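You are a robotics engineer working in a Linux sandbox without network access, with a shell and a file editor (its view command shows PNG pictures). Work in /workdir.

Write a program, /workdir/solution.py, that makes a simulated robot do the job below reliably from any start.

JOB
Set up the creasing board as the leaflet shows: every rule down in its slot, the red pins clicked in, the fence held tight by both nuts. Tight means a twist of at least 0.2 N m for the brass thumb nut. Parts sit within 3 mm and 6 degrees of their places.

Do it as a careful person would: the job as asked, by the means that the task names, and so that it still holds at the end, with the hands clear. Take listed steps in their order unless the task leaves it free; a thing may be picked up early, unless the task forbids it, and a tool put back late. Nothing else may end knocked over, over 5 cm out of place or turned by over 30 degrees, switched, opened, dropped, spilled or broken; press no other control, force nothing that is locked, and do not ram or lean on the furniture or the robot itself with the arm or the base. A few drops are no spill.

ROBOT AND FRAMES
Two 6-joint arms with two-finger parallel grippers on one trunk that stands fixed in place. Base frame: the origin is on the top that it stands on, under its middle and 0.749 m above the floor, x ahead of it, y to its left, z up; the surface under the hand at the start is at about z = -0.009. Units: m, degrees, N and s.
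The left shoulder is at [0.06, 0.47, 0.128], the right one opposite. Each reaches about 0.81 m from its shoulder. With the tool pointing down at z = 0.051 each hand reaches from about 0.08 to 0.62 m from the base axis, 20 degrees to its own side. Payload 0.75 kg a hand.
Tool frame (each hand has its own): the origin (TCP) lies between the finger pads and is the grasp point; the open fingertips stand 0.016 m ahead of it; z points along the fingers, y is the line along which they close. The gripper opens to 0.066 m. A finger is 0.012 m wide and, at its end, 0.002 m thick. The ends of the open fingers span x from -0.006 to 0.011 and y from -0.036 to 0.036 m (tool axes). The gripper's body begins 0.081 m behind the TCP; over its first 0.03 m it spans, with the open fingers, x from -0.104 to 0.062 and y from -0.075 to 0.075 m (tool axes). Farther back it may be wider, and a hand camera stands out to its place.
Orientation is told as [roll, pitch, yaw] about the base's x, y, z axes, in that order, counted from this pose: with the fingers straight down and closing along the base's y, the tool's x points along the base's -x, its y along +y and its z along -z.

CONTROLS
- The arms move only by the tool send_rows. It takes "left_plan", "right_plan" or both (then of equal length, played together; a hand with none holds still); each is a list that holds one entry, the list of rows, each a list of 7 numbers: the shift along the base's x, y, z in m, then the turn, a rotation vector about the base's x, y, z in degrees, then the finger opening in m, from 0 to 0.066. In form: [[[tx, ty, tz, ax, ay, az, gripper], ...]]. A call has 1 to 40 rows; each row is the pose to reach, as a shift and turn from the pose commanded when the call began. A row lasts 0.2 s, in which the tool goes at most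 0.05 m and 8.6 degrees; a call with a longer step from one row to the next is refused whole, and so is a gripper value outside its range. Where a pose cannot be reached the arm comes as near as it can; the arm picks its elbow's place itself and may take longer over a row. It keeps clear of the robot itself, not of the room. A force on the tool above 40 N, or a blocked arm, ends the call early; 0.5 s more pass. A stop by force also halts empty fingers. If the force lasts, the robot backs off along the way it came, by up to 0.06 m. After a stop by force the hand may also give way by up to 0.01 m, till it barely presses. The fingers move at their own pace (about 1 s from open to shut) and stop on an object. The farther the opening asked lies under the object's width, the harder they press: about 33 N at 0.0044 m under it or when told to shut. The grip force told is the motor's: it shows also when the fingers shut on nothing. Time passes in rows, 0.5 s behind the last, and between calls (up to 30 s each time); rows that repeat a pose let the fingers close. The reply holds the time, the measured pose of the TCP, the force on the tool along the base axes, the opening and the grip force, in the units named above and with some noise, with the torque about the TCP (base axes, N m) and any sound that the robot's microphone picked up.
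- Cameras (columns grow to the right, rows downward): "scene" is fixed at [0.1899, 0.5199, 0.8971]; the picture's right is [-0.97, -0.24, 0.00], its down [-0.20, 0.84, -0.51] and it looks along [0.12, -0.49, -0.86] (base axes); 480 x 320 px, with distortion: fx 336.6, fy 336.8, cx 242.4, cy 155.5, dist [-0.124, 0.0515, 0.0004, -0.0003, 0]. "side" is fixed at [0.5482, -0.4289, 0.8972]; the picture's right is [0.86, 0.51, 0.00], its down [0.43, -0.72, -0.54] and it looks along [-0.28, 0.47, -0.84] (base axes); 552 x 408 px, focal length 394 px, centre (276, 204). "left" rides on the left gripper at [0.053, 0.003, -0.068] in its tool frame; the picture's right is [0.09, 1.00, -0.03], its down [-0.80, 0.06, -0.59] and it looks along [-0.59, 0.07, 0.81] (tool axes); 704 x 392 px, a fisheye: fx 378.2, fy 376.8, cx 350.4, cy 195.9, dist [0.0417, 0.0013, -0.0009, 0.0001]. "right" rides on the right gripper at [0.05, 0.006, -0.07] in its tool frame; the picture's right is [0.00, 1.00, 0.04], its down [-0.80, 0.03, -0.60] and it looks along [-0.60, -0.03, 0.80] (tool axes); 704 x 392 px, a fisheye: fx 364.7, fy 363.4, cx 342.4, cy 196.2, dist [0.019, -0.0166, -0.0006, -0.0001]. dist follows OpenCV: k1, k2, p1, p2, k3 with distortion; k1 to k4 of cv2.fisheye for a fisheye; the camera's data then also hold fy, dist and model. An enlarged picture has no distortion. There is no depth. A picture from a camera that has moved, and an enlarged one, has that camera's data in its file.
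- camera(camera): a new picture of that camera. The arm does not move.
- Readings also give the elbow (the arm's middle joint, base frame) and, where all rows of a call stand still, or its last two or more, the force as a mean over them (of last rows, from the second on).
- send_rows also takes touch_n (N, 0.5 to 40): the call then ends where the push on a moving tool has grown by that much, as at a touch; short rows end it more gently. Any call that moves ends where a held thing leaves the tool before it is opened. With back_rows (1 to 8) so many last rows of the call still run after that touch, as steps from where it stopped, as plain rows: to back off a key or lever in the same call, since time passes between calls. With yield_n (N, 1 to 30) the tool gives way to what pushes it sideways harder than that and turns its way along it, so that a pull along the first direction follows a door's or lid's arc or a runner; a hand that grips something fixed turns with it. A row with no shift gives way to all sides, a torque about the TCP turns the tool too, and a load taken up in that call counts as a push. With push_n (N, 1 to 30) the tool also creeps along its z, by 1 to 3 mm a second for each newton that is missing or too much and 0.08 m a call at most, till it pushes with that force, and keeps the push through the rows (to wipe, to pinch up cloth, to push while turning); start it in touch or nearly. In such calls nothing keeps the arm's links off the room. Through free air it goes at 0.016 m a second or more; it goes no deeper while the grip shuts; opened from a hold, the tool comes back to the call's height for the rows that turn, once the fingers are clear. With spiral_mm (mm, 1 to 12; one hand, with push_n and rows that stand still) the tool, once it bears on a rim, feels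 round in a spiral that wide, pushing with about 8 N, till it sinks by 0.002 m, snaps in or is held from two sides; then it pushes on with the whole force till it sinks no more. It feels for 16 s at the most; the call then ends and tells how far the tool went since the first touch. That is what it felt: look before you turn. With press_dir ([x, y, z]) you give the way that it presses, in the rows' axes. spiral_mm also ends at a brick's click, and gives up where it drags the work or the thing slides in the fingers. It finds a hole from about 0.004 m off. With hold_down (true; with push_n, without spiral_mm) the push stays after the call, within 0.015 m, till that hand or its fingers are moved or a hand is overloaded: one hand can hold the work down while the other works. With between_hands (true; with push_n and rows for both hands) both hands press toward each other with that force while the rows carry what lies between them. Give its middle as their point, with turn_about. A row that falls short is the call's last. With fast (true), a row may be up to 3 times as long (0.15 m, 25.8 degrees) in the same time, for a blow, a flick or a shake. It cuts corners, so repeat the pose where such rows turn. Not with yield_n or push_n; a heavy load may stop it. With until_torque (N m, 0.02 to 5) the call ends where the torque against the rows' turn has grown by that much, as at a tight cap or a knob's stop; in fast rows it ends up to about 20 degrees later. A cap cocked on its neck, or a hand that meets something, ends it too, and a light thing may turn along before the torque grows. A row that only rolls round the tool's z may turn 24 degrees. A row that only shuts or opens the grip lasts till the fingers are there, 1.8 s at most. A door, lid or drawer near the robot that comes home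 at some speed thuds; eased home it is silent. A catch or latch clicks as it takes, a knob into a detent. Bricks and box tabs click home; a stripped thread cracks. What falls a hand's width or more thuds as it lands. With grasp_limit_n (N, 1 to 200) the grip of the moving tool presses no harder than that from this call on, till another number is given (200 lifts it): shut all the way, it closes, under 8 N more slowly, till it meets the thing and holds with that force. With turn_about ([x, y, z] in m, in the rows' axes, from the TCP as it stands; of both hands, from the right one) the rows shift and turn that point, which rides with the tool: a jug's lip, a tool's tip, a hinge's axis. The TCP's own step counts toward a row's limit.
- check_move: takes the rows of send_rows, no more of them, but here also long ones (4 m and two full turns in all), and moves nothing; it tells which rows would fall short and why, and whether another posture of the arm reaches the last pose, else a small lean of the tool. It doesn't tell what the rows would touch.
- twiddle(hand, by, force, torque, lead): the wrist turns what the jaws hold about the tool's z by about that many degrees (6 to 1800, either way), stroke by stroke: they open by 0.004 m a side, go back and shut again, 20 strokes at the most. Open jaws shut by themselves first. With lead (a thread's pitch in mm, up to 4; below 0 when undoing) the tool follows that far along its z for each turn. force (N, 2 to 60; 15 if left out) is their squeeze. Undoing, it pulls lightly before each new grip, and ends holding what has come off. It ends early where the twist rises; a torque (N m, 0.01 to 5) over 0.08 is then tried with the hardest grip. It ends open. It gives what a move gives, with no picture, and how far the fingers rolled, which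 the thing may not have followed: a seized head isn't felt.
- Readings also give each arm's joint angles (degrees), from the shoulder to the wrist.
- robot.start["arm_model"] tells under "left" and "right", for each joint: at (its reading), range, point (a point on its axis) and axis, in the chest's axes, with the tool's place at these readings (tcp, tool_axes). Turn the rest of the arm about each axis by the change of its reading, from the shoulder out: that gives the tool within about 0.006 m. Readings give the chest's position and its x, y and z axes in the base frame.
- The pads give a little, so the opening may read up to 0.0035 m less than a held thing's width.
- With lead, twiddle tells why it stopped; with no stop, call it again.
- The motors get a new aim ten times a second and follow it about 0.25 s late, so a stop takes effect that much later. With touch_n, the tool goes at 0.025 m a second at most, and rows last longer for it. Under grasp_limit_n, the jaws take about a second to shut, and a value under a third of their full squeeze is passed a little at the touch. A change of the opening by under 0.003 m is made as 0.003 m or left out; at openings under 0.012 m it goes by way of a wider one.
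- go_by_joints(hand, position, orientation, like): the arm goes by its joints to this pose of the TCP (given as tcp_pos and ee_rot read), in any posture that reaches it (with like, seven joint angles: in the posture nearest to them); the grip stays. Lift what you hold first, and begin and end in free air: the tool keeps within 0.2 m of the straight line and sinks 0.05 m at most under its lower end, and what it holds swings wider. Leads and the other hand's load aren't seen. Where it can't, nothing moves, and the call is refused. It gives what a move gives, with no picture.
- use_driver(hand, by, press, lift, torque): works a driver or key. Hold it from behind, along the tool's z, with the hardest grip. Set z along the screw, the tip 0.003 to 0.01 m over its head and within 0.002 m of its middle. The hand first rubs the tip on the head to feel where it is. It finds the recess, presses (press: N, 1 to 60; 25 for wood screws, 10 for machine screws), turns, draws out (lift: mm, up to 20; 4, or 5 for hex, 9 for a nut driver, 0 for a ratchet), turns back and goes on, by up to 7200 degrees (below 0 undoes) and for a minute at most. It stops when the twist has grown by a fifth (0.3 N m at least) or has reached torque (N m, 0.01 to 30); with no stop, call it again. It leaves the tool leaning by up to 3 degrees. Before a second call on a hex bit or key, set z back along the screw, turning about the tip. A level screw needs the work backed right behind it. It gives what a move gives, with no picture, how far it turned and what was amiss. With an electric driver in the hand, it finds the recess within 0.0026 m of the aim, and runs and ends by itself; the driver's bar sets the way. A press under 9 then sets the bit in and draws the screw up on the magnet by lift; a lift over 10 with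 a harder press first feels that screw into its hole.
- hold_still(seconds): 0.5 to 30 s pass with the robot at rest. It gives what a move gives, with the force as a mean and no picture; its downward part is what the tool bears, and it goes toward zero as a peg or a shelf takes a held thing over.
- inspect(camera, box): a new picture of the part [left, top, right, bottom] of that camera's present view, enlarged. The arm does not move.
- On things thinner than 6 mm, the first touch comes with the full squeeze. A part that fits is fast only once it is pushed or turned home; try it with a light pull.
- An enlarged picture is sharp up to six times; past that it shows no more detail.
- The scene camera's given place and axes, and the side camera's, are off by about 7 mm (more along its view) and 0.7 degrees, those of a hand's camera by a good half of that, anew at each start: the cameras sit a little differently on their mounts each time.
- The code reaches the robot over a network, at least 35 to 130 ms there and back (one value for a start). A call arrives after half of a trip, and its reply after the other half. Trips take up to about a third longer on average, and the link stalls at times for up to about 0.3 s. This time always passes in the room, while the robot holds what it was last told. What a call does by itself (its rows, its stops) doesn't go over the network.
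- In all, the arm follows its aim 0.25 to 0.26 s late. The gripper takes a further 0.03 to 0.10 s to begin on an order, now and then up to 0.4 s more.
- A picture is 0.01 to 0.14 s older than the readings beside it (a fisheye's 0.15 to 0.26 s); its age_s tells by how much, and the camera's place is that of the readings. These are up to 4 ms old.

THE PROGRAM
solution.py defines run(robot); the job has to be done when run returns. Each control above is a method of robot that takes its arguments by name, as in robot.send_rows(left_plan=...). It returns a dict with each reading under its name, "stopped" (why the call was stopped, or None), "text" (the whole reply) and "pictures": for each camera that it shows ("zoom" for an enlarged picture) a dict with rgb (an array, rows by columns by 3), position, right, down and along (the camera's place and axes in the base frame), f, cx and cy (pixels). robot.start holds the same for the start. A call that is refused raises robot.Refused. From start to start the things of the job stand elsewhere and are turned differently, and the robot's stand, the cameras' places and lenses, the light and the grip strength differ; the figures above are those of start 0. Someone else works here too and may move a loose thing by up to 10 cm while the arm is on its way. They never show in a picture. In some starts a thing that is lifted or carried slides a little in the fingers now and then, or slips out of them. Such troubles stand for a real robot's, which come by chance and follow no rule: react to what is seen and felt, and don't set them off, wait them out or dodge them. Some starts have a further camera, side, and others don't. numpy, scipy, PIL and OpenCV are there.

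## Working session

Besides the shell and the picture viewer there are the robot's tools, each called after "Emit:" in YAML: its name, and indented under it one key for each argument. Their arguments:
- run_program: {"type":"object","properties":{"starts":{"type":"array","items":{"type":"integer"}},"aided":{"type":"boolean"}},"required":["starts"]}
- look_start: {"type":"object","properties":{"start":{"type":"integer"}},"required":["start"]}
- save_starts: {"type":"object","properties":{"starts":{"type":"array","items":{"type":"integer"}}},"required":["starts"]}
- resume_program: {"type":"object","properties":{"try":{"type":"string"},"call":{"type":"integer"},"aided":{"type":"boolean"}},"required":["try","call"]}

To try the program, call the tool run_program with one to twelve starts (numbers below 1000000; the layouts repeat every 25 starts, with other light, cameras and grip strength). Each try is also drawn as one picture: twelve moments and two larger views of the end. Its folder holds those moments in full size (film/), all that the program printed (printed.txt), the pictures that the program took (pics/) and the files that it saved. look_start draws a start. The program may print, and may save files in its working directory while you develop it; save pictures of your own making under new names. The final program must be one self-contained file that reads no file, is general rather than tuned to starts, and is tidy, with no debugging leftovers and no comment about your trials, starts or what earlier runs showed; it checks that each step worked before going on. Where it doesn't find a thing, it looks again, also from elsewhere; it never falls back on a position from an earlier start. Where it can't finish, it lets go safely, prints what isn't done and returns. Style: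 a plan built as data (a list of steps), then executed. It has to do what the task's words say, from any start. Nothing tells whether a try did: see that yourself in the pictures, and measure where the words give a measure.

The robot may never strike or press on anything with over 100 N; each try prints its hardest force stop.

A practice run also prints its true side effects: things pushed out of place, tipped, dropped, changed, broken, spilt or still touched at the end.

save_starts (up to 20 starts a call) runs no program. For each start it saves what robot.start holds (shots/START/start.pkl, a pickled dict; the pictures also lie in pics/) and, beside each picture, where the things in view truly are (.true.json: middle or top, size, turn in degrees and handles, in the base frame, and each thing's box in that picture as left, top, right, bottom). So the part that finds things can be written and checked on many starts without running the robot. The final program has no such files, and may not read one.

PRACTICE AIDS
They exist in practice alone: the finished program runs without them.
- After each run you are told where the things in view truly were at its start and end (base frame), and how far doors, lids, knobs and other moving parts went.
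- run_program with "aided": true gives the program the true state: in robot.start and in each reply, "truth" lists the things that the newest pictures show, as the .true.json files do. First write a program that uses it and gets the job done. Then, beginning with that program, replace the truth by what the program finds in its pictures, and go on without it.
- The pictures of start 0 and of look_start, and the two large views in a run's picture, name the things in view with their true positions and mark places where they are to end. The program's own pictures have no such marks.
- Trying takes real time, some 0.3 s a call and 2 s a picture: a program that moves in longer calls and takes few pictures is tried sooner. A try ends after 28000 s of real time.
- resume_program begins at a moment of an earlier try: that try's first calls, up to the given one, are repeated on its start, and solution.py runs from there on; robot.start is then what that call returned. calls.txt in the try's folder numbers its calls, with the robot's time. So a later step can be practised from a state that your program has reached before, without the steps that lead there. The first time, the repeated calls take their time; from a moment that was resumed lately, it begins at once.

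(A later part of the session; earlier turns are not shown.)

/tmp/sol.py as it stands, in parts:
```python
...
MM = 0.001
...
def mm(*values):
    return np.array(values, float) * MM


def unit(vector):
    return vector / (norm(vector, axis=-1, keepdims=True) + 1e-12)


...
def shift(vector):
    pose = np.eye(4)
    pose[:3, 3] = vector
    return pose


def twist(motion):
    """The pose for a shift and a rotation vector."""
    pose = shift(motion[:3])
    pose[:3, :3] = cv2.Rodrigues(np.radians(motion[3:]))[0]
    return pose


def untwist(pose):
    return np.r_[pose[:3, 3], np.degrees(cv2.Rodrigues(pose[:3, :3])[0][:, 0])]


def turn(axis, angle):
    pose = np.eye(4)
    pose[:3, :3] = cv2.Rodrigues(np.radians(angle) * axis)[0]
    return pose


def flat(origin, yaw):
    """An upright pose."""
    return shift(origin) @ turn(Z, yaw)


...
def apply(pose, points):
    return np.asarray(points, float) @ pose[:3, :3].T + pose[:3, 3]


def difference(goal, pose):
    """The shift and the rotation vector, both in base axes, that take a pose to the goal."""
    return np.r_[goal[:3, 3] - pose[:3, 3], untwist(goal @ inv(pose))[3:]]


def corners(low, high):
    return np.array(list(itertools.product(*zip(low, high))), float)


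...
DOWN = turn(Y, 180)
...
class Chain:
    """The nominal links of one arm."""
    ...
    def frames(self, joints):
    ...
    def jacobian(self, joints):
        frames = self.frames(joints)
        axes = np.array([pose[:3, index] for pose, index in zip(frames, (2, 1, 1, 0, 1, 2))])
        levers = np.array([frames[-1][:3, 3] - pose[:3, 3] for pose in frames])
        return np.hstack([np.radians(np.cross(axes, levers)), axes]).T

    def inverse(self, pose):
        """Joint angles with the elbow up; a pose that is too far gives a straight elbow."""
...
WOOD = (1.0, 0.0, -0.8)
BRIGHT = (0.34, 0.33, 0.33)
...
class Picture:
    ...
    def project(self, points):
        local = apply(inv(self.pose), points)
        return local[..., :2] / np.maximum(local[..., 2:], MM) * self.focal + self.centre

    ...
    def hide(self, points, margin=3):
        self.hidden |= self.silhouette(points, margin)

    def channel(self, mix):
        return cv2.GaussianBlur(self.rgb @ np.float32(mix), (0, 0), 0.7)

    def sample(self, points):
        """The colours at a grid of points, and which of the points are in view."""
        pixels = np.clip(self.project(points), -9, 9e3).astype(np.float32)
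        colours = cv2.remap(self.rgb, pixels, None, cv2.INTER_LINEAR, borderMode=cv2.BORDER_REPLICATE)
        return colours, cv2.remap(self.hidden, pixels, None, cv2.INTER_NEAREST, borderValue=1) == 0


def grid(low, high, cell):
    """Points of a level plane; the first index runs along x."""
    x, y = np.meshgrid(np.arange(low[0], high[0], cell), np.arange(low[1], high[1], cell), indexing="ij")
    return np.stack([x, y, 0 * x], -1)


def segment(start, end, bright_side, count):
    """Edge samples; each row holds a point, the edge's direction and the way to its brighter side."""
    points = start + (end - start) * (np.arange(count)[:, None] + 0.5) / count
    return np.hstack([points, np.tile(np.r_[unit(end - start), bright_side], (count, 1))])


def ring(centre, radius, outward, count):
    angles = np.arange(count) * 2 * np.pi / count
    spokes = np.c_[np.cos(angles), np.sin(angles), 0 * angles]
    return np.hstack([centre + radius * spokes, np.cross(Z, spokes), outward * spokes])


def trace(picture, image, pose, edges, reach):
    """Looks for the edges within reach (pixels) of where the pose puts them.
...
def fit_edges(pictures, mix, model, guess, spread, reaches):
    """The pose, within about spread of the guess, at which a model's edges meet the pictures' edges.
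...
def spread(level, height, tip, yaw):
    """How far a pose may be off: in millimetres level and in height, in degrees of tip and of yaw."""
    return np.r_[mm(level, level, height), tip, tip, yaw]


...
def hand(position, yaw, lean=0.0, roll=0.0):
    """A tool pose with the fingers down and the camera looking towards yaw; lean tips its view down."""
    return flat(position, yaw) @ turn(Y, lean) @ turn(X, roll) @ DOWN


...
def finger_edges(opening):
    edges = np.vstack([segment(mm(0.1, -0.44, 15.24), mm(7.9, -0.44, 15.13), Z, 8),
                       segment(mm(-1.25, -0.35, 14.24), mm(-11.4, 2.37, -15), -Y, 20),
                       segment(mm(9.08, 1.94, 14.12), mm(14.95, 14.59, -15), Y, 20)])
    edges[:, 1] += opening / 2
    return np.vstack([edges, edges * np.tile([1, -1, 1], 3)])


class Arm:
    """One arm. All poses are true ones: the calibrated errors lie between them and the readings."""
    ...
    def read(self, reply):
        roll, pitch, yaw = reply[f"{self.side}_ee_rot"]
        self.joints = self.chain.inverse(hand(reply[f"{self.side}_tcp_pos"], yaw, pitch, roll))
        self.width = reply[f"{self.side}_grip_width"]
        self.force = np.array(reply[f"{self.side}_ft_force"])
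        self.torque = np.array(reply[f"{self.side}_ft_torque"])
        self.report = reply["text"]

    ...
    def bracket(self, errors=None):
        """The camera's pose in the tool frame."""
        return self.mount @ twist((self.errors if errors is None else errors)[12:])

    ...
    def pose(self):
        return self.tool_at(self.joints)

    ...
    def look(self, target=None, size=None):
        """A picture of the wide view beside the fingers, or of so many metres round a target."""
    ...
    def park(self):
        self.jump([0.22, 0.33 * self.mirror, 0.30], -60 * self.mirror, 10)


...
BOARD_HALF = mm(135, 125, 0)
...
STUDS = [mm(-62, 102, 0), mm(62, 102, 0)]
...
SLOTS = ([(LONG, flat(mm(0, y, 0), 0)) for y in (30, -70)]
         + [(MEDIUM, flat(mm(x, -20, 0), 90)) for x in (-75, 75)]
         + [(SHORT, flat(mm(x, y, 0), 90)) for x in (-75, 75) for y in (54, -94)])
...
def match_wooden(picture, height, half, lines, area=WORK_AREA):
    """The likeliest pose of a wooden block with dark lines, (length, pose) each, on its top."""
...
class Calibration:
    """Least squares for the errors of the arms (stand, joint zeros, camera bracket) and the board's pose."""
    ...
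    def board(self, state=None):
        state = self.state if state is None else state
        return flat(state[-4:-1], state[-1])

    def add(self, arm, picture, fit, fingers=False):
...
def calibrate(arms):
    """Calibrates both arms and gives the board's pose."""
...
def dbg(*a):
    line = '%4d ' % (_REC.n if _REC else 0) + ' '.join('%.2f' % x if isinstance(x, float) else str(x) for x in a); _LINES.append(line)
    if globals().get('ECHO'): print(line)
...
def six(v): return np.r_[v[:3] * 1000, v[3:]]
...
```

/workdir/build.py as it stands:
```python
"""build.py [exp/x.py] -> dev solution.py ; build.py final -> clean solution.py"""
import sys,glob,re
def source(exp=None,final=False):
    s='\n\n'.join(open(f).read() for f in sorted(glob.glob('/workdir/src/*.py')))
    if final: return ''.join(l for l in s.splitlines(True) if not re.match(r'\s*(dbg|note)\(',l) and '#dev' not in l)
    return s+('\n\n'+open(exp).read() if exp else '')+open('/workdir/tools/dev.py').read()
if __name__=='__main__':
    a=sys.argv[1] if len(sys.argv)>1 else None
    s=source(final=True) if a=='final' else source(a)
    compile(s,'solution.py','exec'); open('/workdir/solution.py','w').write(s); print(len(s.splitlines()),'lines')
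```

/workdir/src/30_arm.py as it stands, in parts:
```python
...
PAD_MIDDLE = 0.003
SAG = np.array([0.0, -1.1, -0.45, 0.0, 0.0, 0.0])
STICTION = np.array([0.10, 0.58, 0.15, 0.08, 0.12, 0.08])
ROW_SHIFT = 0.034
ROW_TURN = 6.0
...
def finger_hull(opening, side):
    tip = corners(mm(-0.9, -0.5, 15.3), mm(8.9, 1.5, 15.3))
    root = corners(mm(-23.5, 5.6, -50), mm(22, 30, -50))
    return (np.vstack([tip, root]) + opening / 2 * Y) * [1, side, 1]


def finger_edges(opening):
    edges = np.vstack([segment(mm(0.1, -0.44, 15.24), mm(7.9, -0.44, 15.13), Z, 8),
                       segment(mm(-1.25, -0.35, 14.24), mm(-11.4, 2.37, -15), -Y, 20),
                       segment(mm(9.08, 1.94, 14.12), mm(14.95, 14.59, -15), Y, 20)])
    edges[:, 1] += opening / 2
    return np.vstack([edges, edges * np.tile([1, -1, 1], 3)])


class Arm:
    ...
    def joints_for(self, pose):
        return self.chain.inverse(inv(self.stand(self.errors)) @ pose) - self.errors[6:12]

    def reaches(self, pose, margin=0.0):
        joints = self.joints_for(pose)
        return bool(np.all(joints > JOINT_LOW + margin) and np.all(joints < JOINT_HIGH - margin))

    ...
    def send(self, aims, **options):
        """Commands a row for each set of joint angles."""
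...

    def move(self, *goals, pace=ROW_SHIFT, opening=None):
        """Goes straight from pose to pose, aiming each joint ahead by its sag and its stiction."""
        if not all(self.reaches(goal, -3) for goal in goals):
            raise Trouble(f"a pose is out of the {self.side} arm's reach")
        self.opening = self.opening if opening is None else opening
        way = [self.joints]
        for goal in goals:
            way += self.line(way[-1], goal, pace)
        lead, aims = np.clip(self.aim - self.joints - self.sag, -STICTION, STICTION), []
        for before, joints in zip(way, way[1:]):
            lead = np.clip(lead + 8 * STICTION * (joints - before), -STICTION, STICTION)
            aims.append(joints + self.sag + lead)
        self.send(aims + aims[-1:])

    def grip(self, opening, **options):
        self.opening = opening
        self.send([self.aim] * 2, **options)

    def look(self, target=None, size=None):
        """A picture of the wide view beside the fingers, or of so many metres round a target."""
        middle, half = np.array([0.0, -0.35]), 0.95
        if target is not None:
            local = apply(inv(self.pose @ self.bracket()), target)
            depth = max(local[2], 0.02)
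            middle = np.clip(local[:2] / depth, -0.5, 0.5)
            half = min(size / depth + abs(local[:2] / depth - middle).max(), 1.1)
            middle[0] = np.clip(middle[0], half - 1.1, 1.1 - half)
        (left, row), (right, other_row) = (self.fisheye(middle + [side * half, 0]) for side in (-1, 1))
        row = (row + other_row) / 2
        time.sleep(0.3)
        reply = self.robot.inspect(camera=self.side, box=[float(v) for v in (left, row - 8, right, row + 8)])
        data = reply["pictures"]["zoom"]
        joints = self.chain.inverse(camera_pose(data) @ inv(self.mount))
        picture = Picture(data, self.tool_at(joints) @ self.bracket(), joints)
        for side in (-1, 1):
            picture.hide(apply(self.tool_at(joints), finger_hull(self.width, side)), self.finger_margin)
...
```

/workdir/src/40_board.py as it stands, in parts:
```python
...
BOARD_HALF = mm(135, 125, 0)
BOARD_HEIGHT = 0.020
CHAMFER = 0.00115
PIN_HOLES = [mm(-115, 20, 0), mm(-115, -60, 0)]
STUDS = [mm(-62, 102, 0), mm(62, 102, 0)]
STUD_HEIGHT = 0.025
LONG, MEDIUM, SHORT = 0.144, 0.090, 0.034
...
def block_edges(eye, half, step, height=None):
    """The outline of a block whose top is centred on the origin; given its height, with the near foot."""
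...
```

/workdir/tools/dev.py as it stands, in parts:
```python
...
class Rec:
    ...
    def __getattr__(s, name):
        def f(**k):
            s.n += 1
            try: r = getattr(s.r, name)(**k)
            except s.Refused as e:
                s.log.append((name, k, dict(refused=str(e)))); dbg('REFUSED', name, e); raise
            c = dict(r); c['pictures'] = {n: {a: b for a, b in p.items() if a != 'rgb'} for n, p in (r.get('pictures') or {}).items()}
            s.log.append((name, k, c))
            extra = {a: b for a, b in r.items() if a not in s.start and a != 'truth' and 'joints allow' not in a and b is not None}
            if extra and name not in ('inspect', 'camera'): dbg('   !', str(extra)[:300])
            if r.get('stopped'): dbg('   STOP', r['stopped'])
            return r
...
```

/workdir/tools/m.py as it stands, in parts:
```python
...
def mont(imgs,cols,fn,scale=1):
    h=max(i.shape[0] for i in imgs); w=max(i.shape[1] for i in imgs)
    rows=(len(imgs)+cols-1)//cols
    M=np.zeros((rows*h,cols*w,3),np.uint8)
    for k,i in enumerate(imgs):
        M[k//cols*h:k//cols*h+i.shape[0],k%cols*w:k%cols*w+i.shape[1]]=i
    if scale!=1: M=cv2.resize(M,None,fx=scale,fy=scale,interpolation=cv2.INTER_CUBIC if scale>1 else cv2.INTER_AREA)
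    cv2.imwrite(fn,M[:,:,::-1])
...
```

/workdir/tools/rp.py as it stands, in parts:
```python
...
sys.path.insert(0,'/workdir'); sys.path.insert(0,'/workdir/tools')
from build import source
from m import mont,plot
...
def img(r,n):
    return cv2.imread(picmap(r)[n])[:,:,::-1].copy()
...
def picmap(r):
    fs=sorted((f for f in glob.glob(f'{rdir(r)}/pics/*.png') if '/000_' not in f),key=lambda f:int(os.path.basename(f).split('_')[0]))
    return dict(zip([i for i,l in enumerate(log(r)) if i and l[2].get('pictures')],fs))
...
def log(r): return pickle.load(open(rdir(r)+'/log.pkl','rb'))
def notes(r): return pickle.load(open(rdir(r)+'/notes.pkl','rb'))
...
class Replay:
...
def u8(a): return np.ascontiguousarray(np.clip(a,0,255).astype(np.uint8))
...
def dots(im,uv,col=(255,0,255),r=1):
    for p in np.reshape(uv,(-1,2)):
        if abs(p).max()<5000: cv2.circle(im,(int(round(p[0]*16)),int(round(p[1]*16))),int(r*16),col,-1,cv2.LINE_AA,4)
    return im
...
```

View /workdir/v/a.png

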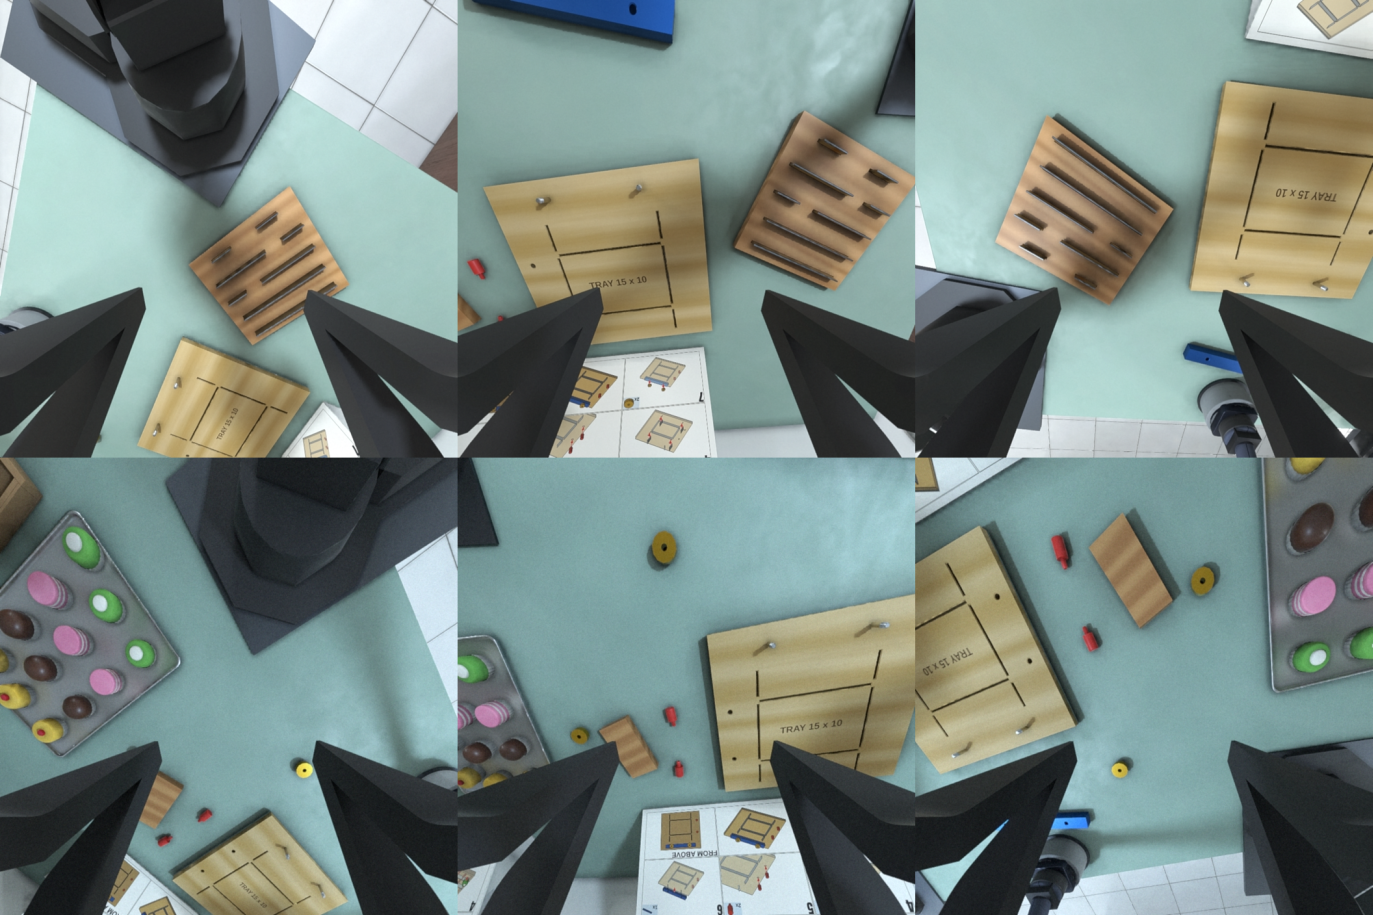

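```bash
cd /workdir && sed -i "s#^from build import source#if os.path.exists('/workdir/v/a.png'): os.remove('/workdir/v/a.png')\nfrom build import source#" tools/rp.py && sed -i "s/'joints allow' not in a and/'joints allow' not in a and 'mean force' not in a and/" tools/dev.py && python3 - <<'E'
import sys; sys.path.insert(0,'/workdir/tools')
from rp import *
r='014_start10'; L=log(r)
for n in(18,20,22,24): print(L[n][2]['left_grip_width'],L[n][2]['clock'])
ns=[n for n in picmap(r) if n>50][:2]
mont([img(r,n) for n in [21,6]+ns],2,'/workdir/v/a.png',0.9)
E
```

```text
0.0661 39.8
0.03 41.7
0.0661 43.7
0.0661 45.7
```

View /workdir/v/a.png

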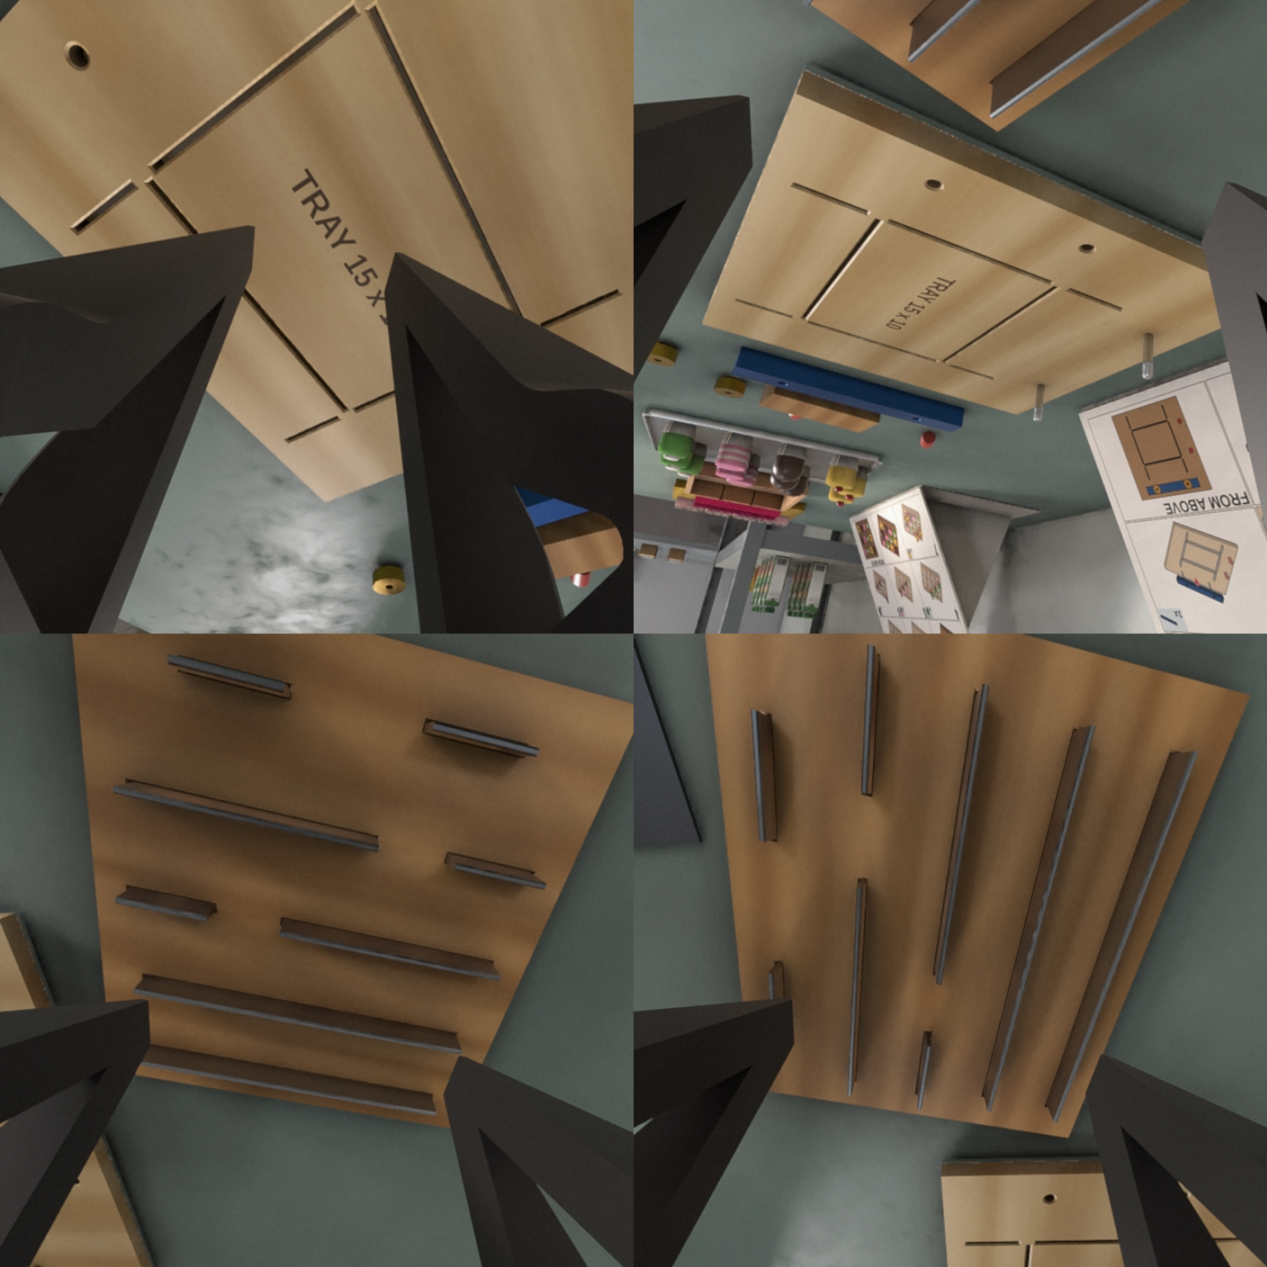

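```bash
cd /workdir && cat >> tools/rp.py <<'E'
class Run:
    """calibrated access to the pictures of a run"""
    def __init__(s,r,cal=None):
        s.r=r; s.L=log(r); s.R=Replay(r); s.N=notes(r); c=[n for n in notes(cal or r) if 'errors' in n][-1]
        if cal: s.R.start=log(cal)[0][2]
        s.A={h:Arm(s.R,h) for h in('left','right')}; s.board=c['board']; s.n0=0 if cal else c['n']; s.table=s.board[2,3]-0.02
        for a,e in zip(s.A.values(),c['errors']): a.errors=e; a.finger_margin=3
        s.pics=[n for n in picmap(r) if n>s.n0]
    def at(s,n):
        while 'left_tcp_pos' not in s.L[n][2]: n-=1
        for a in s.A.values(): a.read(s.L[n][2])
    def pic(s,n):
        s.at(n); s.R.n=n-1; s.arm=s.A[s.L[n][1]['camera']]; return s.arm.look()
E
python3 - <<'E'
import sys; sys.path.insert(0,'/workdir/tools')
import rp
from rp import *
rp.ECHO=False
from scipy.optimize import least_squares
for s in(5,10,17):
    R=Replay(f'014_start{s}'); arms=[Arm(R,h) for h in('left','right')]
    for a in arms[::-1]: a.park()
    F=[]; add=Calibration.add
    def add2(self,arm,p,fit,fingers=False):
        if fingers: F.append((arm,p,arm.width,fit)); return 0
        return add(self,arm,p,fit)
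    Calibration.add=add2; calibrate(arms); Calibration.add=add
    for arm,p,w,fit in F:
        T0=p.pose@inv(arm.bracket()); out=[]
        for dw in np.arange(-1.5,2.6,0.25):
            f=fit_edges([p],BRIGHT,lambda e:finger_edges(w+dw*MM),fit.pose,spread(5,5,2,2),(6,4,2.5)); out.append(np.r_[dw,six(untwist(inv(T0)@f.pose))])
        out=np.array(out); d=out[:,1:4]@[-0.55,0,0.83]; i=abs(d).argmin()
        print(s,arm.side,w,'dw for zero range error %.2f'%np.interp(0,d,out[:,0]),out[i,1:])
E
```

```text
5 left 0.03 dw for zero range error 2.50 [-0.18 -0.2  -0.41  0.36 -0.24  0.62]
5 left 0.066 dw for zero range error 0.17 [-0.31 -0.2  -0.05  0.17 -0.15  0.3 ]
5 right 0.03 dw for zero range error 2.50 [-0.59  0.07 -0.41 -0.21 -0.28 -0.52]
5 right 0.066 dw for zero range error 2.50 [-0.49  0.09 -0.48 -0.14 -0.13 -0.27]
10 left 0.03 dw for zero range error 0.28 [ 0.16 -0.06 -0.03  0.3  -0.01  0.65]
10 left 0.0661 dw for zero range error -0.59 [ 0.09 -0.11  0.25  0.01  0.09  0.33]
10 right 0.03 dw for zero range error 2.50 [-0.23  0.16  0.44 -0.55 -0.17 -0.54]
10 right 0.0661 dw for zero range error 0.17 [-0.03  0.16  0.14 -0.38 -0.1  -0.19]
17 left 0.03 dw for zero range error 2.50 [-0.19 -0.21 -0.49  0.37 -0.18  0.68]
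17 left 0.066 dw for zero range error 0.16 [-0.59 -1.64 -0.38 -0.21 -0.06 -0.62]
17 right 0.03 dw for zero range error 2.50 [ 0.07  0.03 -0.25 -0.47 -0.21 -0.73]
17 right 0.066 dw for zero range error 0.11 [ 0.1   0.07 -0.16 -0.28 -0.1  -0.23]
```

```bash
cd /workdir && cat > /tmp/f.py <<'E'
import sys; sys.path.insert(0,'/workdir/tools')
import rp
from rp import *
rp.ECHO=False
for s in(5,10):
    R=Replay(f'014_start{s}'); arms=[Arm(R,h) for h in('left','right')]
    for a in arms[::-1]: a.park()
    F=[]; add=Calibration.add
    def add2(self,arm,p,fit,fingers=False):
        if fingers: F.append((arm,p,arm.width,fit)); return 0
        return add(self,arm,p,fit)
    Calibration.add=add2; calibrate(arms); Calibration.add=add
    for arm,p,w,fit in F:
        T0=p.pose@inv(arm.bracket()); o=[]
        for k in(slice(0,48),slice(48,96)):
            f=fit_edges([p],BRIGHT,lambda e:finger_edges(w)[k],T0,np.r_[mm(3,3,.01),.001,.001,.001],(10,6,4,2.5))
            res=trace(p,p.channel(BRIGHT),f.pose,finger_edges(w)[k],2.5)[0]
            o.append((six(untwist(inv(T0)@f.pose))[:2],np.round(res[[1,6,9,26,29,46]],1)))
        print(s,arm.side,w,p.focal,*o[0],*o[1])
E
python3 /tmp/f.py
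```

```text
5 left 0.03 533.9 [-0.43  0.  ] [ 0.1  0.1  0.2 -0.6 -0.3  0.3] [-0.25 -0.56] [-0.1 -0.   0.4 -0.5 -0.2  0.3]
5 left 0.066 523.5 [-0.45 -0.12] [-0.1 -0.   0.2 -0.1 -0.2  0.3] [-0.17 -0.38] [ 0.6 -0.1  0.1 -0.   nan  0.3]
5 right 0.03 482.9 [-0.68  0.53] [ 0.  -0.   0.2 -0.5 -0.1  0.4] [-0.87 -0.31] [ 0.1  0.1  0.3 -0.5 -0.3  0.4]Traceback (most recent call last):
  File "/tmp/f.py", line 18, in <module>
    o.append((six(untwist(inv(T0)@f.pose))[:2],np.round(res[[1,6,9,26,29,46]],1)))
                                                        ~~~^^^^^^^^^^^^^^^^^^
IndexError: index 46 is out of bounds for axis 0 with size 46
```

```bash
cd /workdir && cat > /tmp/f.py <<'E'
import sys; sys.path.insert(0,'/workdir/tools')
import rp
from rp import *
from scipy.optimize import least_squares
rp.ECHO=False; D=[]
for s in(5,10,17):
    R=Replay(f'014_start{s}'); arms=[Arm(R,h) for h in('left','right')]
    for a in arms[::-1]: a.park()
    F=[]; add=Calibration.add
    def add2(self,arm,p,fit,fingers=False):
        if fingers: F.append((arm,p,arm.width,fit)); return 0
        return add(self,arm,p,fit)
    Calibration.add=add2; calibrate(arms); Calibration.add=add
    for arm,p,w,fit in F:
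        w=round(w,3); E=finger_edges(w); im=p.channel(BRIGHT); off=np.array([(list(trace(p,im,fit.pose,E[i:i+1],2.5)[0])+[np.nan])[0] for i in range(96)])
        px=p.project(apply(fit.pose,E[:,:3])); t=unit(p.project(apply(fit.pose,E[:,:3]+1e-5*E[:,3:6]))-px); n=t[:,::-1]*[-1,1]; n*=np.sign(((p.project(apply(fit.pose,E[:,:3]+1e-5*E[:,6:]))-px)*n).sum(1))[:,None]
        D.append((p,w,p.pose@inv(arm.bracket()),px+n*off[:,None],n))
P0=np.array([[0.1,-0.44,15.24],[7.9,-0.44,15.13],[-1.25,-0.35,14.24],[-11.4,2.37,-15],[9.08,1.94,14.12],[14.95,14.59,-15]])
def f(x):
    P=(P0+x[:18].reshape(6,3))*MM; r=[x[:18]/1.0]
    for i,(p,w,T0,m,n) in enumerate(D):
        c=x[18+i//2*6:24+i//2*6]; E=np.vstack([segment(P[2*j],P[2*j+1],Z,k) for j,k in enumerate((8,20,20))])[:,:3]+w/2*Y; E=np.vstack([E,E*[1,-1,1]])
        r.append(np.nan_to_num(((p.project(apply(T0@twist(c*[MM,MM,MM,1,1,1]),E))-m)*n).sum(1))/0.3)
    r.append((x[18:].reshape(-1,6)/[.25,.25,.4,.1,.1,.4]).ravel())
    return np.concatenate(r)
r=least_squares(f,np.zeros(54),loss='cauchy'); print(P0+r.x[:18].reshape(6,3)); print(r.x[18:].reshape(-1,6)); print(np.median(abs(r.fun[18:-36].reshape(12,96)),1)*.3)
E
python3 /tmp/f.py; python3 - <<'E'
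import sys; sys.path.insert(0,'/workdir/tools')
from rp import *
ims=[]
for s in(5,10,17):
    U=Run(f'014_start{s}')
    for n in U.pics[2:6]:
        p=U.pic(n); st=min(STUDS,key=lambda t:norm(p.project(apply(U.board,t))-352)); im=u8(p.rgb)
        c=p.project(apply(U.board,st+0.012*Z)).astype(int); im=cv2.resize(im[c[1]-70:c[1]+70,c[0]-55:c[0]+55],None,fx=2,fy=2,interpolation=cv2.INTER_CUBIC)
        for z in(0,0.025): dots(im,(p.project(apply(U.board,ring(st+z*Z,0.003,1,8)[:,:3]))-c+[55.25,70.25])*2)
        ims.append(im)
mont(ims,6,'/workdir/v/a.png')
E
```

```text
[[-6.4  -0.11 15.82]
 [ 7.98 -0.07 15.73]
 [ 1.01 -0.81 23.1 ]
 [-0.33 -0.3  20.93]
 [ 8.94  2.62 13.17]
 [ 8.53  1.55 15.37]]
[[-0.07 -0.38  0.02 -0.27 -0.06  0.1 ]
 [-0.04  0.17 -0.85  0.09 -0.04 -0.18]
 [-0.07 -0.18  1.24 -0.27  0.33  0.24]
 [ 0.32  0.32 -0.01 -0.05  0.03 -0.03]
 [-0.05 -0.39 -0.06 -0.04 -0.01  0.16]
 [ 0.15  0.28  0.26  0.07  0.04 -0.03]]
[0.06 0.03 0.13 0.04 0.08 0.06 0.12 0.06 0.1  0.06 0.09 0.06]Traceback (most recent call last):
  File "<stdin>", line 8, in <module>
cv2.error: OpenCV(4.12.0) /io/opencv/modules/imgproc/src/resize.cpp:4208: error: (-215:Assertion failed) !ssize.empty() in function 'resize'
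```

View /workdir/v/a.png

```text
The path /workdir/v/a.png does not exist. Please provide a valid path.
```

```bash
cd /workdir && sed -i 's/r=\[x\[:18\]\/1.0\]/r=[x[:18]\/2.0]/; s/P=(P0+x\[:18\].reshape(6,3))\*MM/P=(P0+x[:18].reshape(6,3)*([[0,1,1]]*2+[[1,1,0]]*4))*MM/' /tmp/f.py && python3 /tmp/f.py; cat > /tmp/g.py <<'E'
import sys; sys.path.insert(0,'/workdir/tools')
from rp import *
ims=[]
for s in(5,10,17):
    U=Run(f'014_start{s}')
    for n in U.pics[2:6]:
        p=U.pic(n); st=min(STUDS,key=lambda t:norm(p.project(apply(U.board,t))-352)); im=u8(p.rgb)
        if p.focal<500: continue
        c=p.project(apply(U.board,st+0.012*Z)).astype(int); im=cv2.resize(im[c[1]-80:c[1]+80,c[0]-55:c[0]+55],None,fx=2,fy=2,interpolation=cv2.INTER_CUBIC)
        for z in(0,0.025): dots(im,(p.project(apply(U.board,ring(st+z*Z,0.003,1,8)[:,:3]))-c+[55.25,80.25])*2)
        ims.append(im)
mont(ims,6,'/workdir/v/a.png')
E
python3 /tmp/g.py
```

```text
[[  0.1   -0.12  15.48]
 [  7.9   -0.04  15.59]
 [ -2.03   0.02  14.24]
 [-12.68   3.02 -15.  ]
 [  8.55   2.46  14.12]
 [ 14.43  15.23 -15.  ]]
[[-0.04 -0.21  0.25  0.06 -0.05  0.23]
 [-0.03  0.1  -0.64 -0.08 -0.05 -0.22]
 [ 0.01 -0.05  1.49 -0.01  0.12  0.33]
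 [ 0.33  0.23  0.23 -0.21  0.02 -0.09]
 [-0.04 -0.32  0.18  0.08  0.01  0.2 ]
 [ 0.18  0.19  0.48 -0.05  0.02 -0.07]]
[0.13 0.1  0.12 0.08 0.12 0.08 0.17 0.09 0.1  0.09 0.13 0.1 ]Traceback (most recent call last):
  File "/tmp/g.py", line 9, in <module>
    c=p.project(apply(U.board,st+0.012*Z)).astype(int); im=cv2.resize(im[c[1]-80:c[1]+80,c[0]-55:c[0]+55],None,fx=2,fy=2,interpolation=cv2.INTER_CUBIC)
                                                           ~~~~~~~~~~^^^^^^^^^^^^^^^^^^^^^^^^^^^^^^^^^^^^^^^^^^^^^^^^^^^^^^^^^^^^^^^^^^^^^^^^^^^^^^^^^^
cv2.error: OpenCV(4.12.0) /io/opencv/modules/imgproc/src/resize.cpp:4208: error: (-215:Assertion failed) !ssize.empty() in function 'resize'
```

View /workdir/v/a.png

```text
The path /workdir/v/a.png does not exist. Please provide a valid path.
```

```bash
cd /workdir && python3 - <<'E'
s=open('/workdir/src/30_arm.py').read()
s=s.replace("mm(0.1, -0.44, 15.24), mm(7.9, -0.44, 15.13)","mm(-0.5, -0.1, 15.48), mm(7.2, -0.05, 15.58)").replace("mm(-1.25, -0.35, 14.24), mm(-11.4, 2.37, -15)","mm(-2.03, 0.02, 14.24), mm(-12.68, 3.02, -15)").replace("mm(9.08, 1.94, 14.12), mm(14.95, 14.59, -15)","mm(8.55, 2.46, 14.12), mm(14.43, 15.23, -15)")
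s=s.replace("mm(-0.9, -0.5, 15.3), mm(8.9, 1.5, 15.3)","mm(-1.6, -0.1, 15.6), mm(8.3, 1.9, 15.6)").replace("mm(-23.5, 5.6, -50), mm(22, 30, -50)","mm(-25.4, 6.6, -50), mm(21.5, 30.6, -50)")
open('/workdir/src/30_arm.py','w').write(s)
E
cat >> tools/rp.py <<'E'
def crop(p,P,half,size=260,pts=None,im=None):
    """crop round world point P, half in metres; pts: world points to mark"""
    c=p.project(P); k=size/2/(half*p.focal/apply(inv(p.pose),P)[2]); M=np.array([[k,0,size/2-k*c[0]],[0,k,size/2-k*c[1]]])
    o=cv2.warpAffine(u8(p.rgb) if im is None else im,M,(size,size),flags=cv2.INTER_CUBIC)
    if pts is not None: dots(o,(p.project(pts)-c)*k+size/2)
    return o
E
cat > /tmp/g.py <<'E'
import sys; sys.path.insert(0,'/workdir/tools')
from rp import *
ims=[]
for s in(5,10,17):
    U=Run(f'014_start{s}')
    for n in U.pics[2:6]:
        p=U.pic(n); st=min(STUDS,key=lambda t:norm(p.project(apply(U.board,t))-352))
        if p.focal<500: continue
        ims.append(crop(p,apply(U.board,st+0.012*Z),0.015,pts=apply(U.board,np.vstack([ring(st+z*Z,0.003,1,8)[:,:3] for z in(0,0.025)]))))
mont(ims,5,'/workdir/v/a.png')
E
python3 /tmp/g.py
```

```text
(no output)
```

View /workdir/v/a.png

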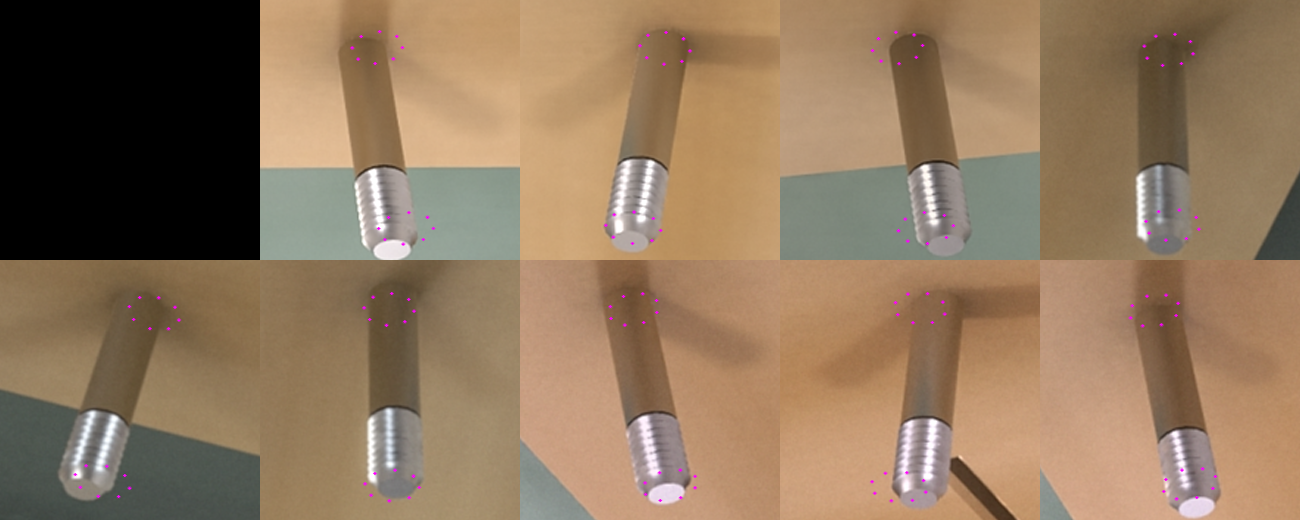

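```bash
cd /workdir && sed -i 's/STUDS = \[mm(-62, 102, 0), mm(62, 102, 0)\]/STUDS = [mm(-60, 102, 0), mm(60, 102, 0)]/; s/STUD_HEIGHT = 0.025/STUD_HEIGHT = 0.027/' src/40_board.py && cat > /tmp/g.py <<'E'
import sys; sys.path.insert(0,'/workdir/tools')
from rp import *
ims=[];os_=[]
for s in(5,10,17):
    U=Run(f'014_start{s}')
    for n in U.pics[4:6]:
        p=U.pic(n); st=min(STUDS,key=lambda t:norm(p.project(apply(U.board,t))-352))
        ims.append(crop(p,apply(U.board,st+0.014*Z),0.015,240,pts=apply(U.board,np.vstack([ring(st+z*Z,r,1,8)[:,:3] for z,r in((0,.003),(0.018,.003),(0.027,.002))]))))
    H=[n for n in U.N if 'H' in n][0]['H']; H[2,3]=U.table+0.016; ps=[U.pic(n) for n in U.pics[:2]]
    f=fit_edges(ps,WOOD,lambda e:block_edges(e,mm(90,85,0),0.008,0.016),H,spread(5,2,.01,3),(16,8,4,2.5)); print(f.support,six(untwist(inv(H)@f.pose)))
    o=u8(ps[1].sample(apply(f.pose,grid((-.096,-.096),(.096,.096),0.0004)+0.015*Z))[0]*1.2)
    rows=[(LONG,0,68),(LONG,0,34),(MEDIUM,-30,0),(MEDIUM,30,-34),(SHORT,60,0),(SHORT,-60,-34),(SHORT,-40,-68),(SHORT,40,-68)]
    dots(o,np.array([[(y+96)/.4,(x+k*l*500+96)/.4] for l,x,y in rows for k in(-1,1)]),(0,255,0),1.5); os_.append(o[:480,:480])
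mont([np.vstack([np.hstack(ims),np.hstack(os_)])],1,'/workdir/v/a.png')
E
python3 /tmp/g.py
```

```text
0.8843537414965986 [-2.89 -0.71  1.51 -0.   -0.    1.52]
0.9754098360655737 [-0.21 -3.37  1.41 -0.   -0.   -0.05]
0.9545454545454546 [-3.24 -2.    1.69 -0.   -0.    2.15]
```

View /workdir/v/a.png

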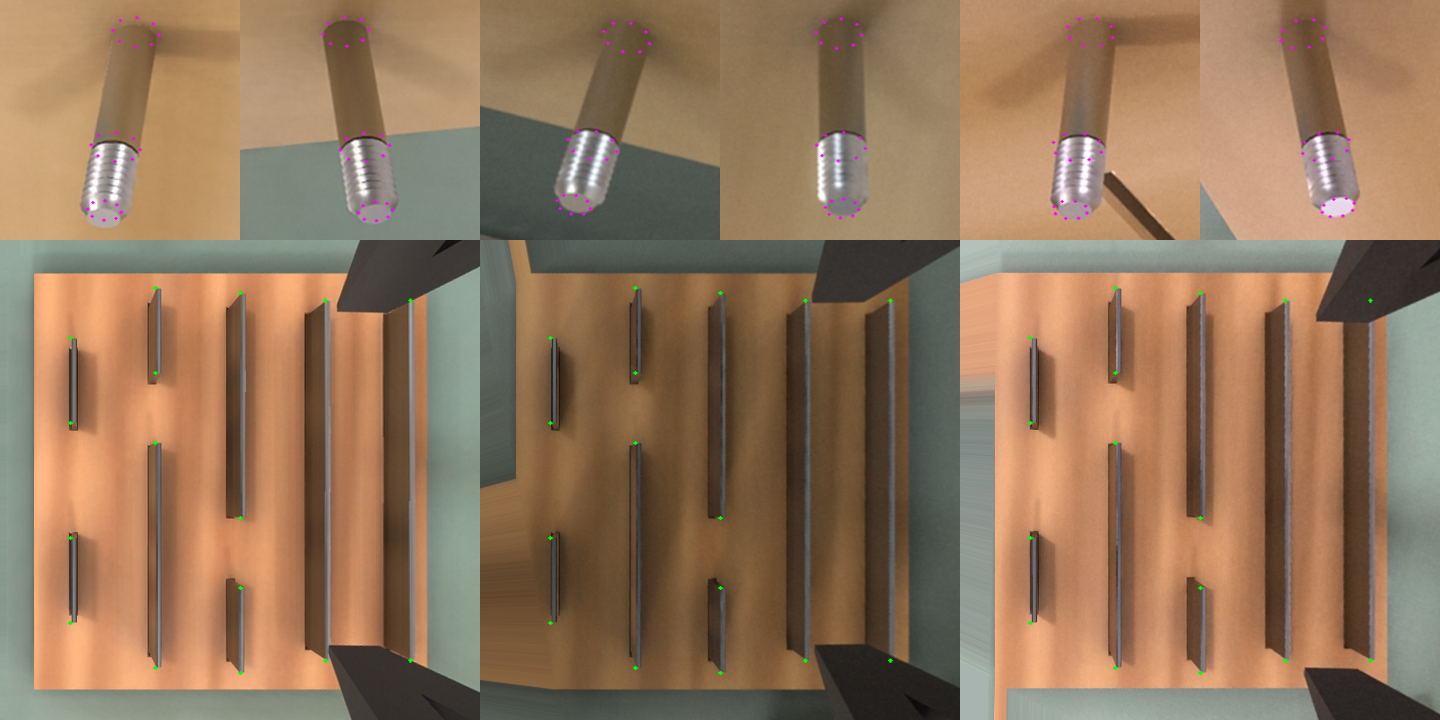

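```bash
cd /workdir && sed -i 's/BOARD_HEIGHT = 0.020/BOARD_HEIGHT = 0.018/' src/40_board.py && cat >> tools/rp.py <<'E'
def moves(r):
    """(n, side, q before, q after, aim rows) for every send_rows, from the log alone"""
    L=log(r); A={h:Arm(Replay(r),h) for h in('left','right')}; C={}; out=[]
    for n,(name,k,rep) in enumerate(L):
        if 'left_tcp_pos' not in rep: continue
        for h,a in A.items():
            q0=a.joints; a.read(rep)
            if name=='go_by_joints' and k['hand']==h: o=k['orientation']; C[h]=hand(k['position'],o[2],o[1],o[0])
            elif name=='send_rows' and h+'_plan' in k and h in C:
                aims=[a.chain.inverse(C[h])]
                for row in k[h+'_plan'][0]:
                    P=twist(np.r_[0,0,0,row[3:6]])@C[h]; P[:3,3]=C[h][:3,3]+row[:3]; aims.append(a.chain.inverse(P))
                C[h]=P
                if rep['stopped'] or len(k)>1 and set(k)-{h+'_plan','grasp_limit_n'}: del C[h]
                else: out.append((n,h,q0,a.joints,np.array(aims)))
            elif name=='twiddle' and k['hand']==h: C.pop(h,0)
    return out
E
python3 - <<'E'
import sys; sys.path.insert(0,'/workdir/tools')
from rp import *
M=[(s,)+m for s in(5,10,17) for m in moves(f'014_start{s}')]
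M=[m for m in M if len(m[5])>3 and abs(m[5][-1]-m[5][-2]).max()<1e-6]
q=np.array([m[4] for m in M]); lag=np.array([m[5][-1]-m[4] for m in M]); d=np.array([m[5][-2]-m[5][-3] for m in M]); c=Chain([0,0,0])
F=[c.frames(x) for x in q]; rad=lambda f,i:f[i][:3,3]@f[0][:3,0]
e=np.array([rad(f,2) for f in F]); w=np.array([rad(f,3) for f in F])-e; t=np.array([rad(f,5) for f in F])-e-w; tt=np.array([f[5][:3,3]@f[0][:3,1] for f in F])
grp=np.array([[5,10,17].index(m[0])*2+(m[2]=='right') for m in M])
for j in range(6):
    k=abs(d[:,j])>0.4; A=np.c_[np.ones(len(q)),np.sign(d[:,j]),d[:,j],e,w,t,tt][k]; x=np.linalg.lstsq(A,lag[k,j],rcond=None)[0]; r=lag[k,j]-A@x
    print(j,k.sum(),x,'rms %.2f'%r.std(),np.array([r[grp[k]==g].mean() for g in range(6)]),np.array([(r*A[:,1])[grp[k]==g].mean() for g in range(6)]))
E
```

```text
0 58 [-0.99  0.11 -0.   -0.16  3.53  0.1  -1.48] rms 0.16 [-0.01  0.02  0.07 -0.06 -0.03 -0.01] [ 0.02 -0.   -0.01 -0.13  0.04  0.02]
1 81 [ 1.54  0.63 -0.01 -2.28 -7.14  0.68  0.32] rms 0.24 [-0.05 -0.02  0.01  0.01 -0.02  0.1 ] [ 0.11 -0.09  0.01  0.02 -0.12  0.07]
2 76 [ 1.44  0.37  0.02 -0.24 -6.5  -1.07 -0.28] rms 0.34 [ 0.1  -0.06 -0.1   0.12 -0.03 -0.  ] [ 0.01 -0.05  0.14 -0.16  0.01 -0.04]
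3 31 [-0.34  0.05  0.05 -0.16  1.08 -0.38  2.96] rms 0.14 [ 0.02 -0.04 -0.04  0.01  0.04 -0.04] [-0.02 -0.1   0.04 -0.02 -0.02  0.12]
4 59 [-1.07  0.12  0.04  0.43  3.63  0.36 -0.82] rms 0.22 [-0.07  0.08  0.05 -0.03 -0.   -0.02] [ 0.02  0.04  0.1   0.   -0.08 -0.08]
5 95 [-0.16  0.23 -0.01  0.11  0.6   0.5  -2.46] rms 0.21 [-0.05  0.01  0.03 -0.01  0.02 -0.01] [-0.01 -0.05  0.06  0.02 -0.06  0.05]
```

```bash
cd /workdir && python3 - <<'E'
s=open('/workdir/src/30_arm.py').read()
s=s.replace("STICTION = np.array([0.10, 0.58, 0.15, 0.08, 0.12, 0.08])","STICTION = np.array([0.09, 0.56, 0.17, 0.06, 0.12, 0.12])")
s=s.replace("def move(self, *goals, pace=ROW_SHIFT, opening=None):","def move(self, *goals, pace=ROW_SHIFT, opening=None, free=True):")
s=s.replace('''        self.send(aims + aims[-1:])
''','''        self.send(aims + aims[-1:])
        if free:
            self.learn_sag(lead)

    def learn_sag(self, lead):
        lag = self.aim - self.joints
        self.sag = np.where(abs(lead) >= STICTION, lag - lead, np.clip(self.sag, lag - STICTION, lag + STICTION))

    def settle(self, goal, tolerance, tries=10):
        """Nudges the fewest joints that help until the tool rests within the tolerance of the goal."""
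        for tried in range(tries):
            miss = difference(goal, self.pose) / tolerance
            if abs(miss).max() < 1:
                break
            effects = self.chain.jacobian(self.joints) / tolerance[:, None]
            steps = [np.linalg.pinv(effects * used) @ miss * used for used in itertools.product((0, 1), repeat=6)]
            step = min(steps[1:], key=lambda s: norm(np.r_[effects @ s - miss, JITTER * effects[:, s != 0].ravel()]))
            step *= min(1.0, 2.5 / abs(step).max())
            lead = np.sign(step) * STICTION
            self.send([self.joints + step + self.sag + lead])
            self.learn_sag(lead)
        dbg('   settle', tried, six(difference(goal, self.pose)))
''').replace("ROW_SHIFT = 0.034","JITTER = 0.03\nROW_SHIFT = 0.034")
open('/workdir/src/30_arm.py','w').write(s)
E
cat > exp/rule.py <<'E'
ROWS=[(LONG,flat(mm(0,68,0),0)),(LONG,flat(mm(0,34,0),0)),(MEDIUM,flat(mm(-30,0,0),0)),(MEDIUM,flat(mm(30,-34,0),0))]+[(SHORT,flat(mm(x,y,0),0)) for x,y in((60,0),(-60,-34),(-40,-68),(40,-68))]
def lift(p,h): return shift(h*Z)@p
def best(a,poses):
    ok=[p for p in poses if a.reaches(p) and a.reaches(lift(p,.03))]
    return min(ok,key=lambda p:abs(a.joints_for(p)[5])) if ok else None
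def experiment(robot):
    arms=[Arm(robot,s) for s in('left','right')]; L,R=arms
    for a in arms[::-1]: a.park()
    B=calibrate(arms); tz=B[2,3]-0.018
    L.move(hand([0.33,0.3,0.25],0)); p=L.look()
    p.hide(apply(B,corners(-BOARD_HALF,BOARD_HALF)))
    H=match_wooden(p,tz+0.016,mm(90,85,0),ROWS); he=lambda e:block_edges(e,mm(90,85,0),0.008,0.016)
    H=fit_edges([p],WOOD,he,H,spread(5,.5,.05,3),(10,6,4,2.5)).pose
    for (l,src),(_,slot) in zip(ROWS,SLOTS):
        G=best(L,[H@src@flat(mm(0,0,20.5),y)@DOWN@shift(-PAD_MIDDLE*X) for y in(0,180)])
        L.move(lift(G,0.06),opening=0.02); f=fit_edges([L.look()],WOOD,he,H,spread(3,.3,.05,1),(10,6,4,2.5)); dbg('RULE',l,f.support,six(difference(f.pose,H)))
        G=f.pose@inv(H)@G; H=f.pose
        L.move(lift(G,0.014)); L.settle(lift(G,0.012),spread(1.5,2,1,1)); L.move(G,pace=0.006); L.settle(G,spread(.8,.7,.6,.6))
        P0=L.pose; L.grip(0); dbg('grip',L.width,six(difference(L.pose,P0)))
        held=inv(L.pose)@H@src@shift(-0.009*Z)
        flip=np.sign(held[0,0]); ang=np.degrees(np.arctan2(held[2,0]*flip,held[0,0]*flip)); held=shift(held[:3,3]*[1,0,1])@turn(Y,-ang)@DOWN; dbg('held',six(untwist(held@DOWN)))
        L.move(lift(G,0.015),pace=0.006); L.move(lift(G,0.06)); L.look(); dbg('w',L.width)
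        S=best(L,[B@slot@turn(Z,y)@inv(held) for y in(0,180)])
        L.move(lift(S,0.045),lift(S,0.022)); p=L.look(); p.hide(apply(L.pose@held,corners([-l/2,-.002,0],[l/2,.002,.024])),5)
        f=fit_edges([p],WOOD,board_edges,B,spread(3,.3,.05,1),(10,6,4,2.5)); dbg('board',f.matched,f.support,six(difference(f.pose,B)))
        S=f.pose@inv(B)@S; B=f.pose; rel=lambda:six(untwist(inv(S@held)@L.pose@held))
        for k in range(5):
            L.move(lift(S,0.004),pace=0.008); L.settle(lift(S,0.0025),spread(.5,1.2,.3,.3))
            if k==0: L.look()
            dbg('hover',rel(),L.force); L.move(lift(S,-0.008),pace=0.006,free=False); dbg('down',rel(),L.force,L.width)
            if rel()[2]<-3: break
        for z in(-0.012,-0.016,-0.02):
            L.move(lift(S,z),pace=0.006,free=False); dbg('push',z*1000,rel(),L.force)
        L.look(); L.move(L.pose,free=False); L.grip(0.016); L.move(lift(S,0.02),pace=0.01); L.move(lift(S,0.05)); L.look()
    L.park()
E
python3 build.py exp/rule.py
```

```text
734 lines
```

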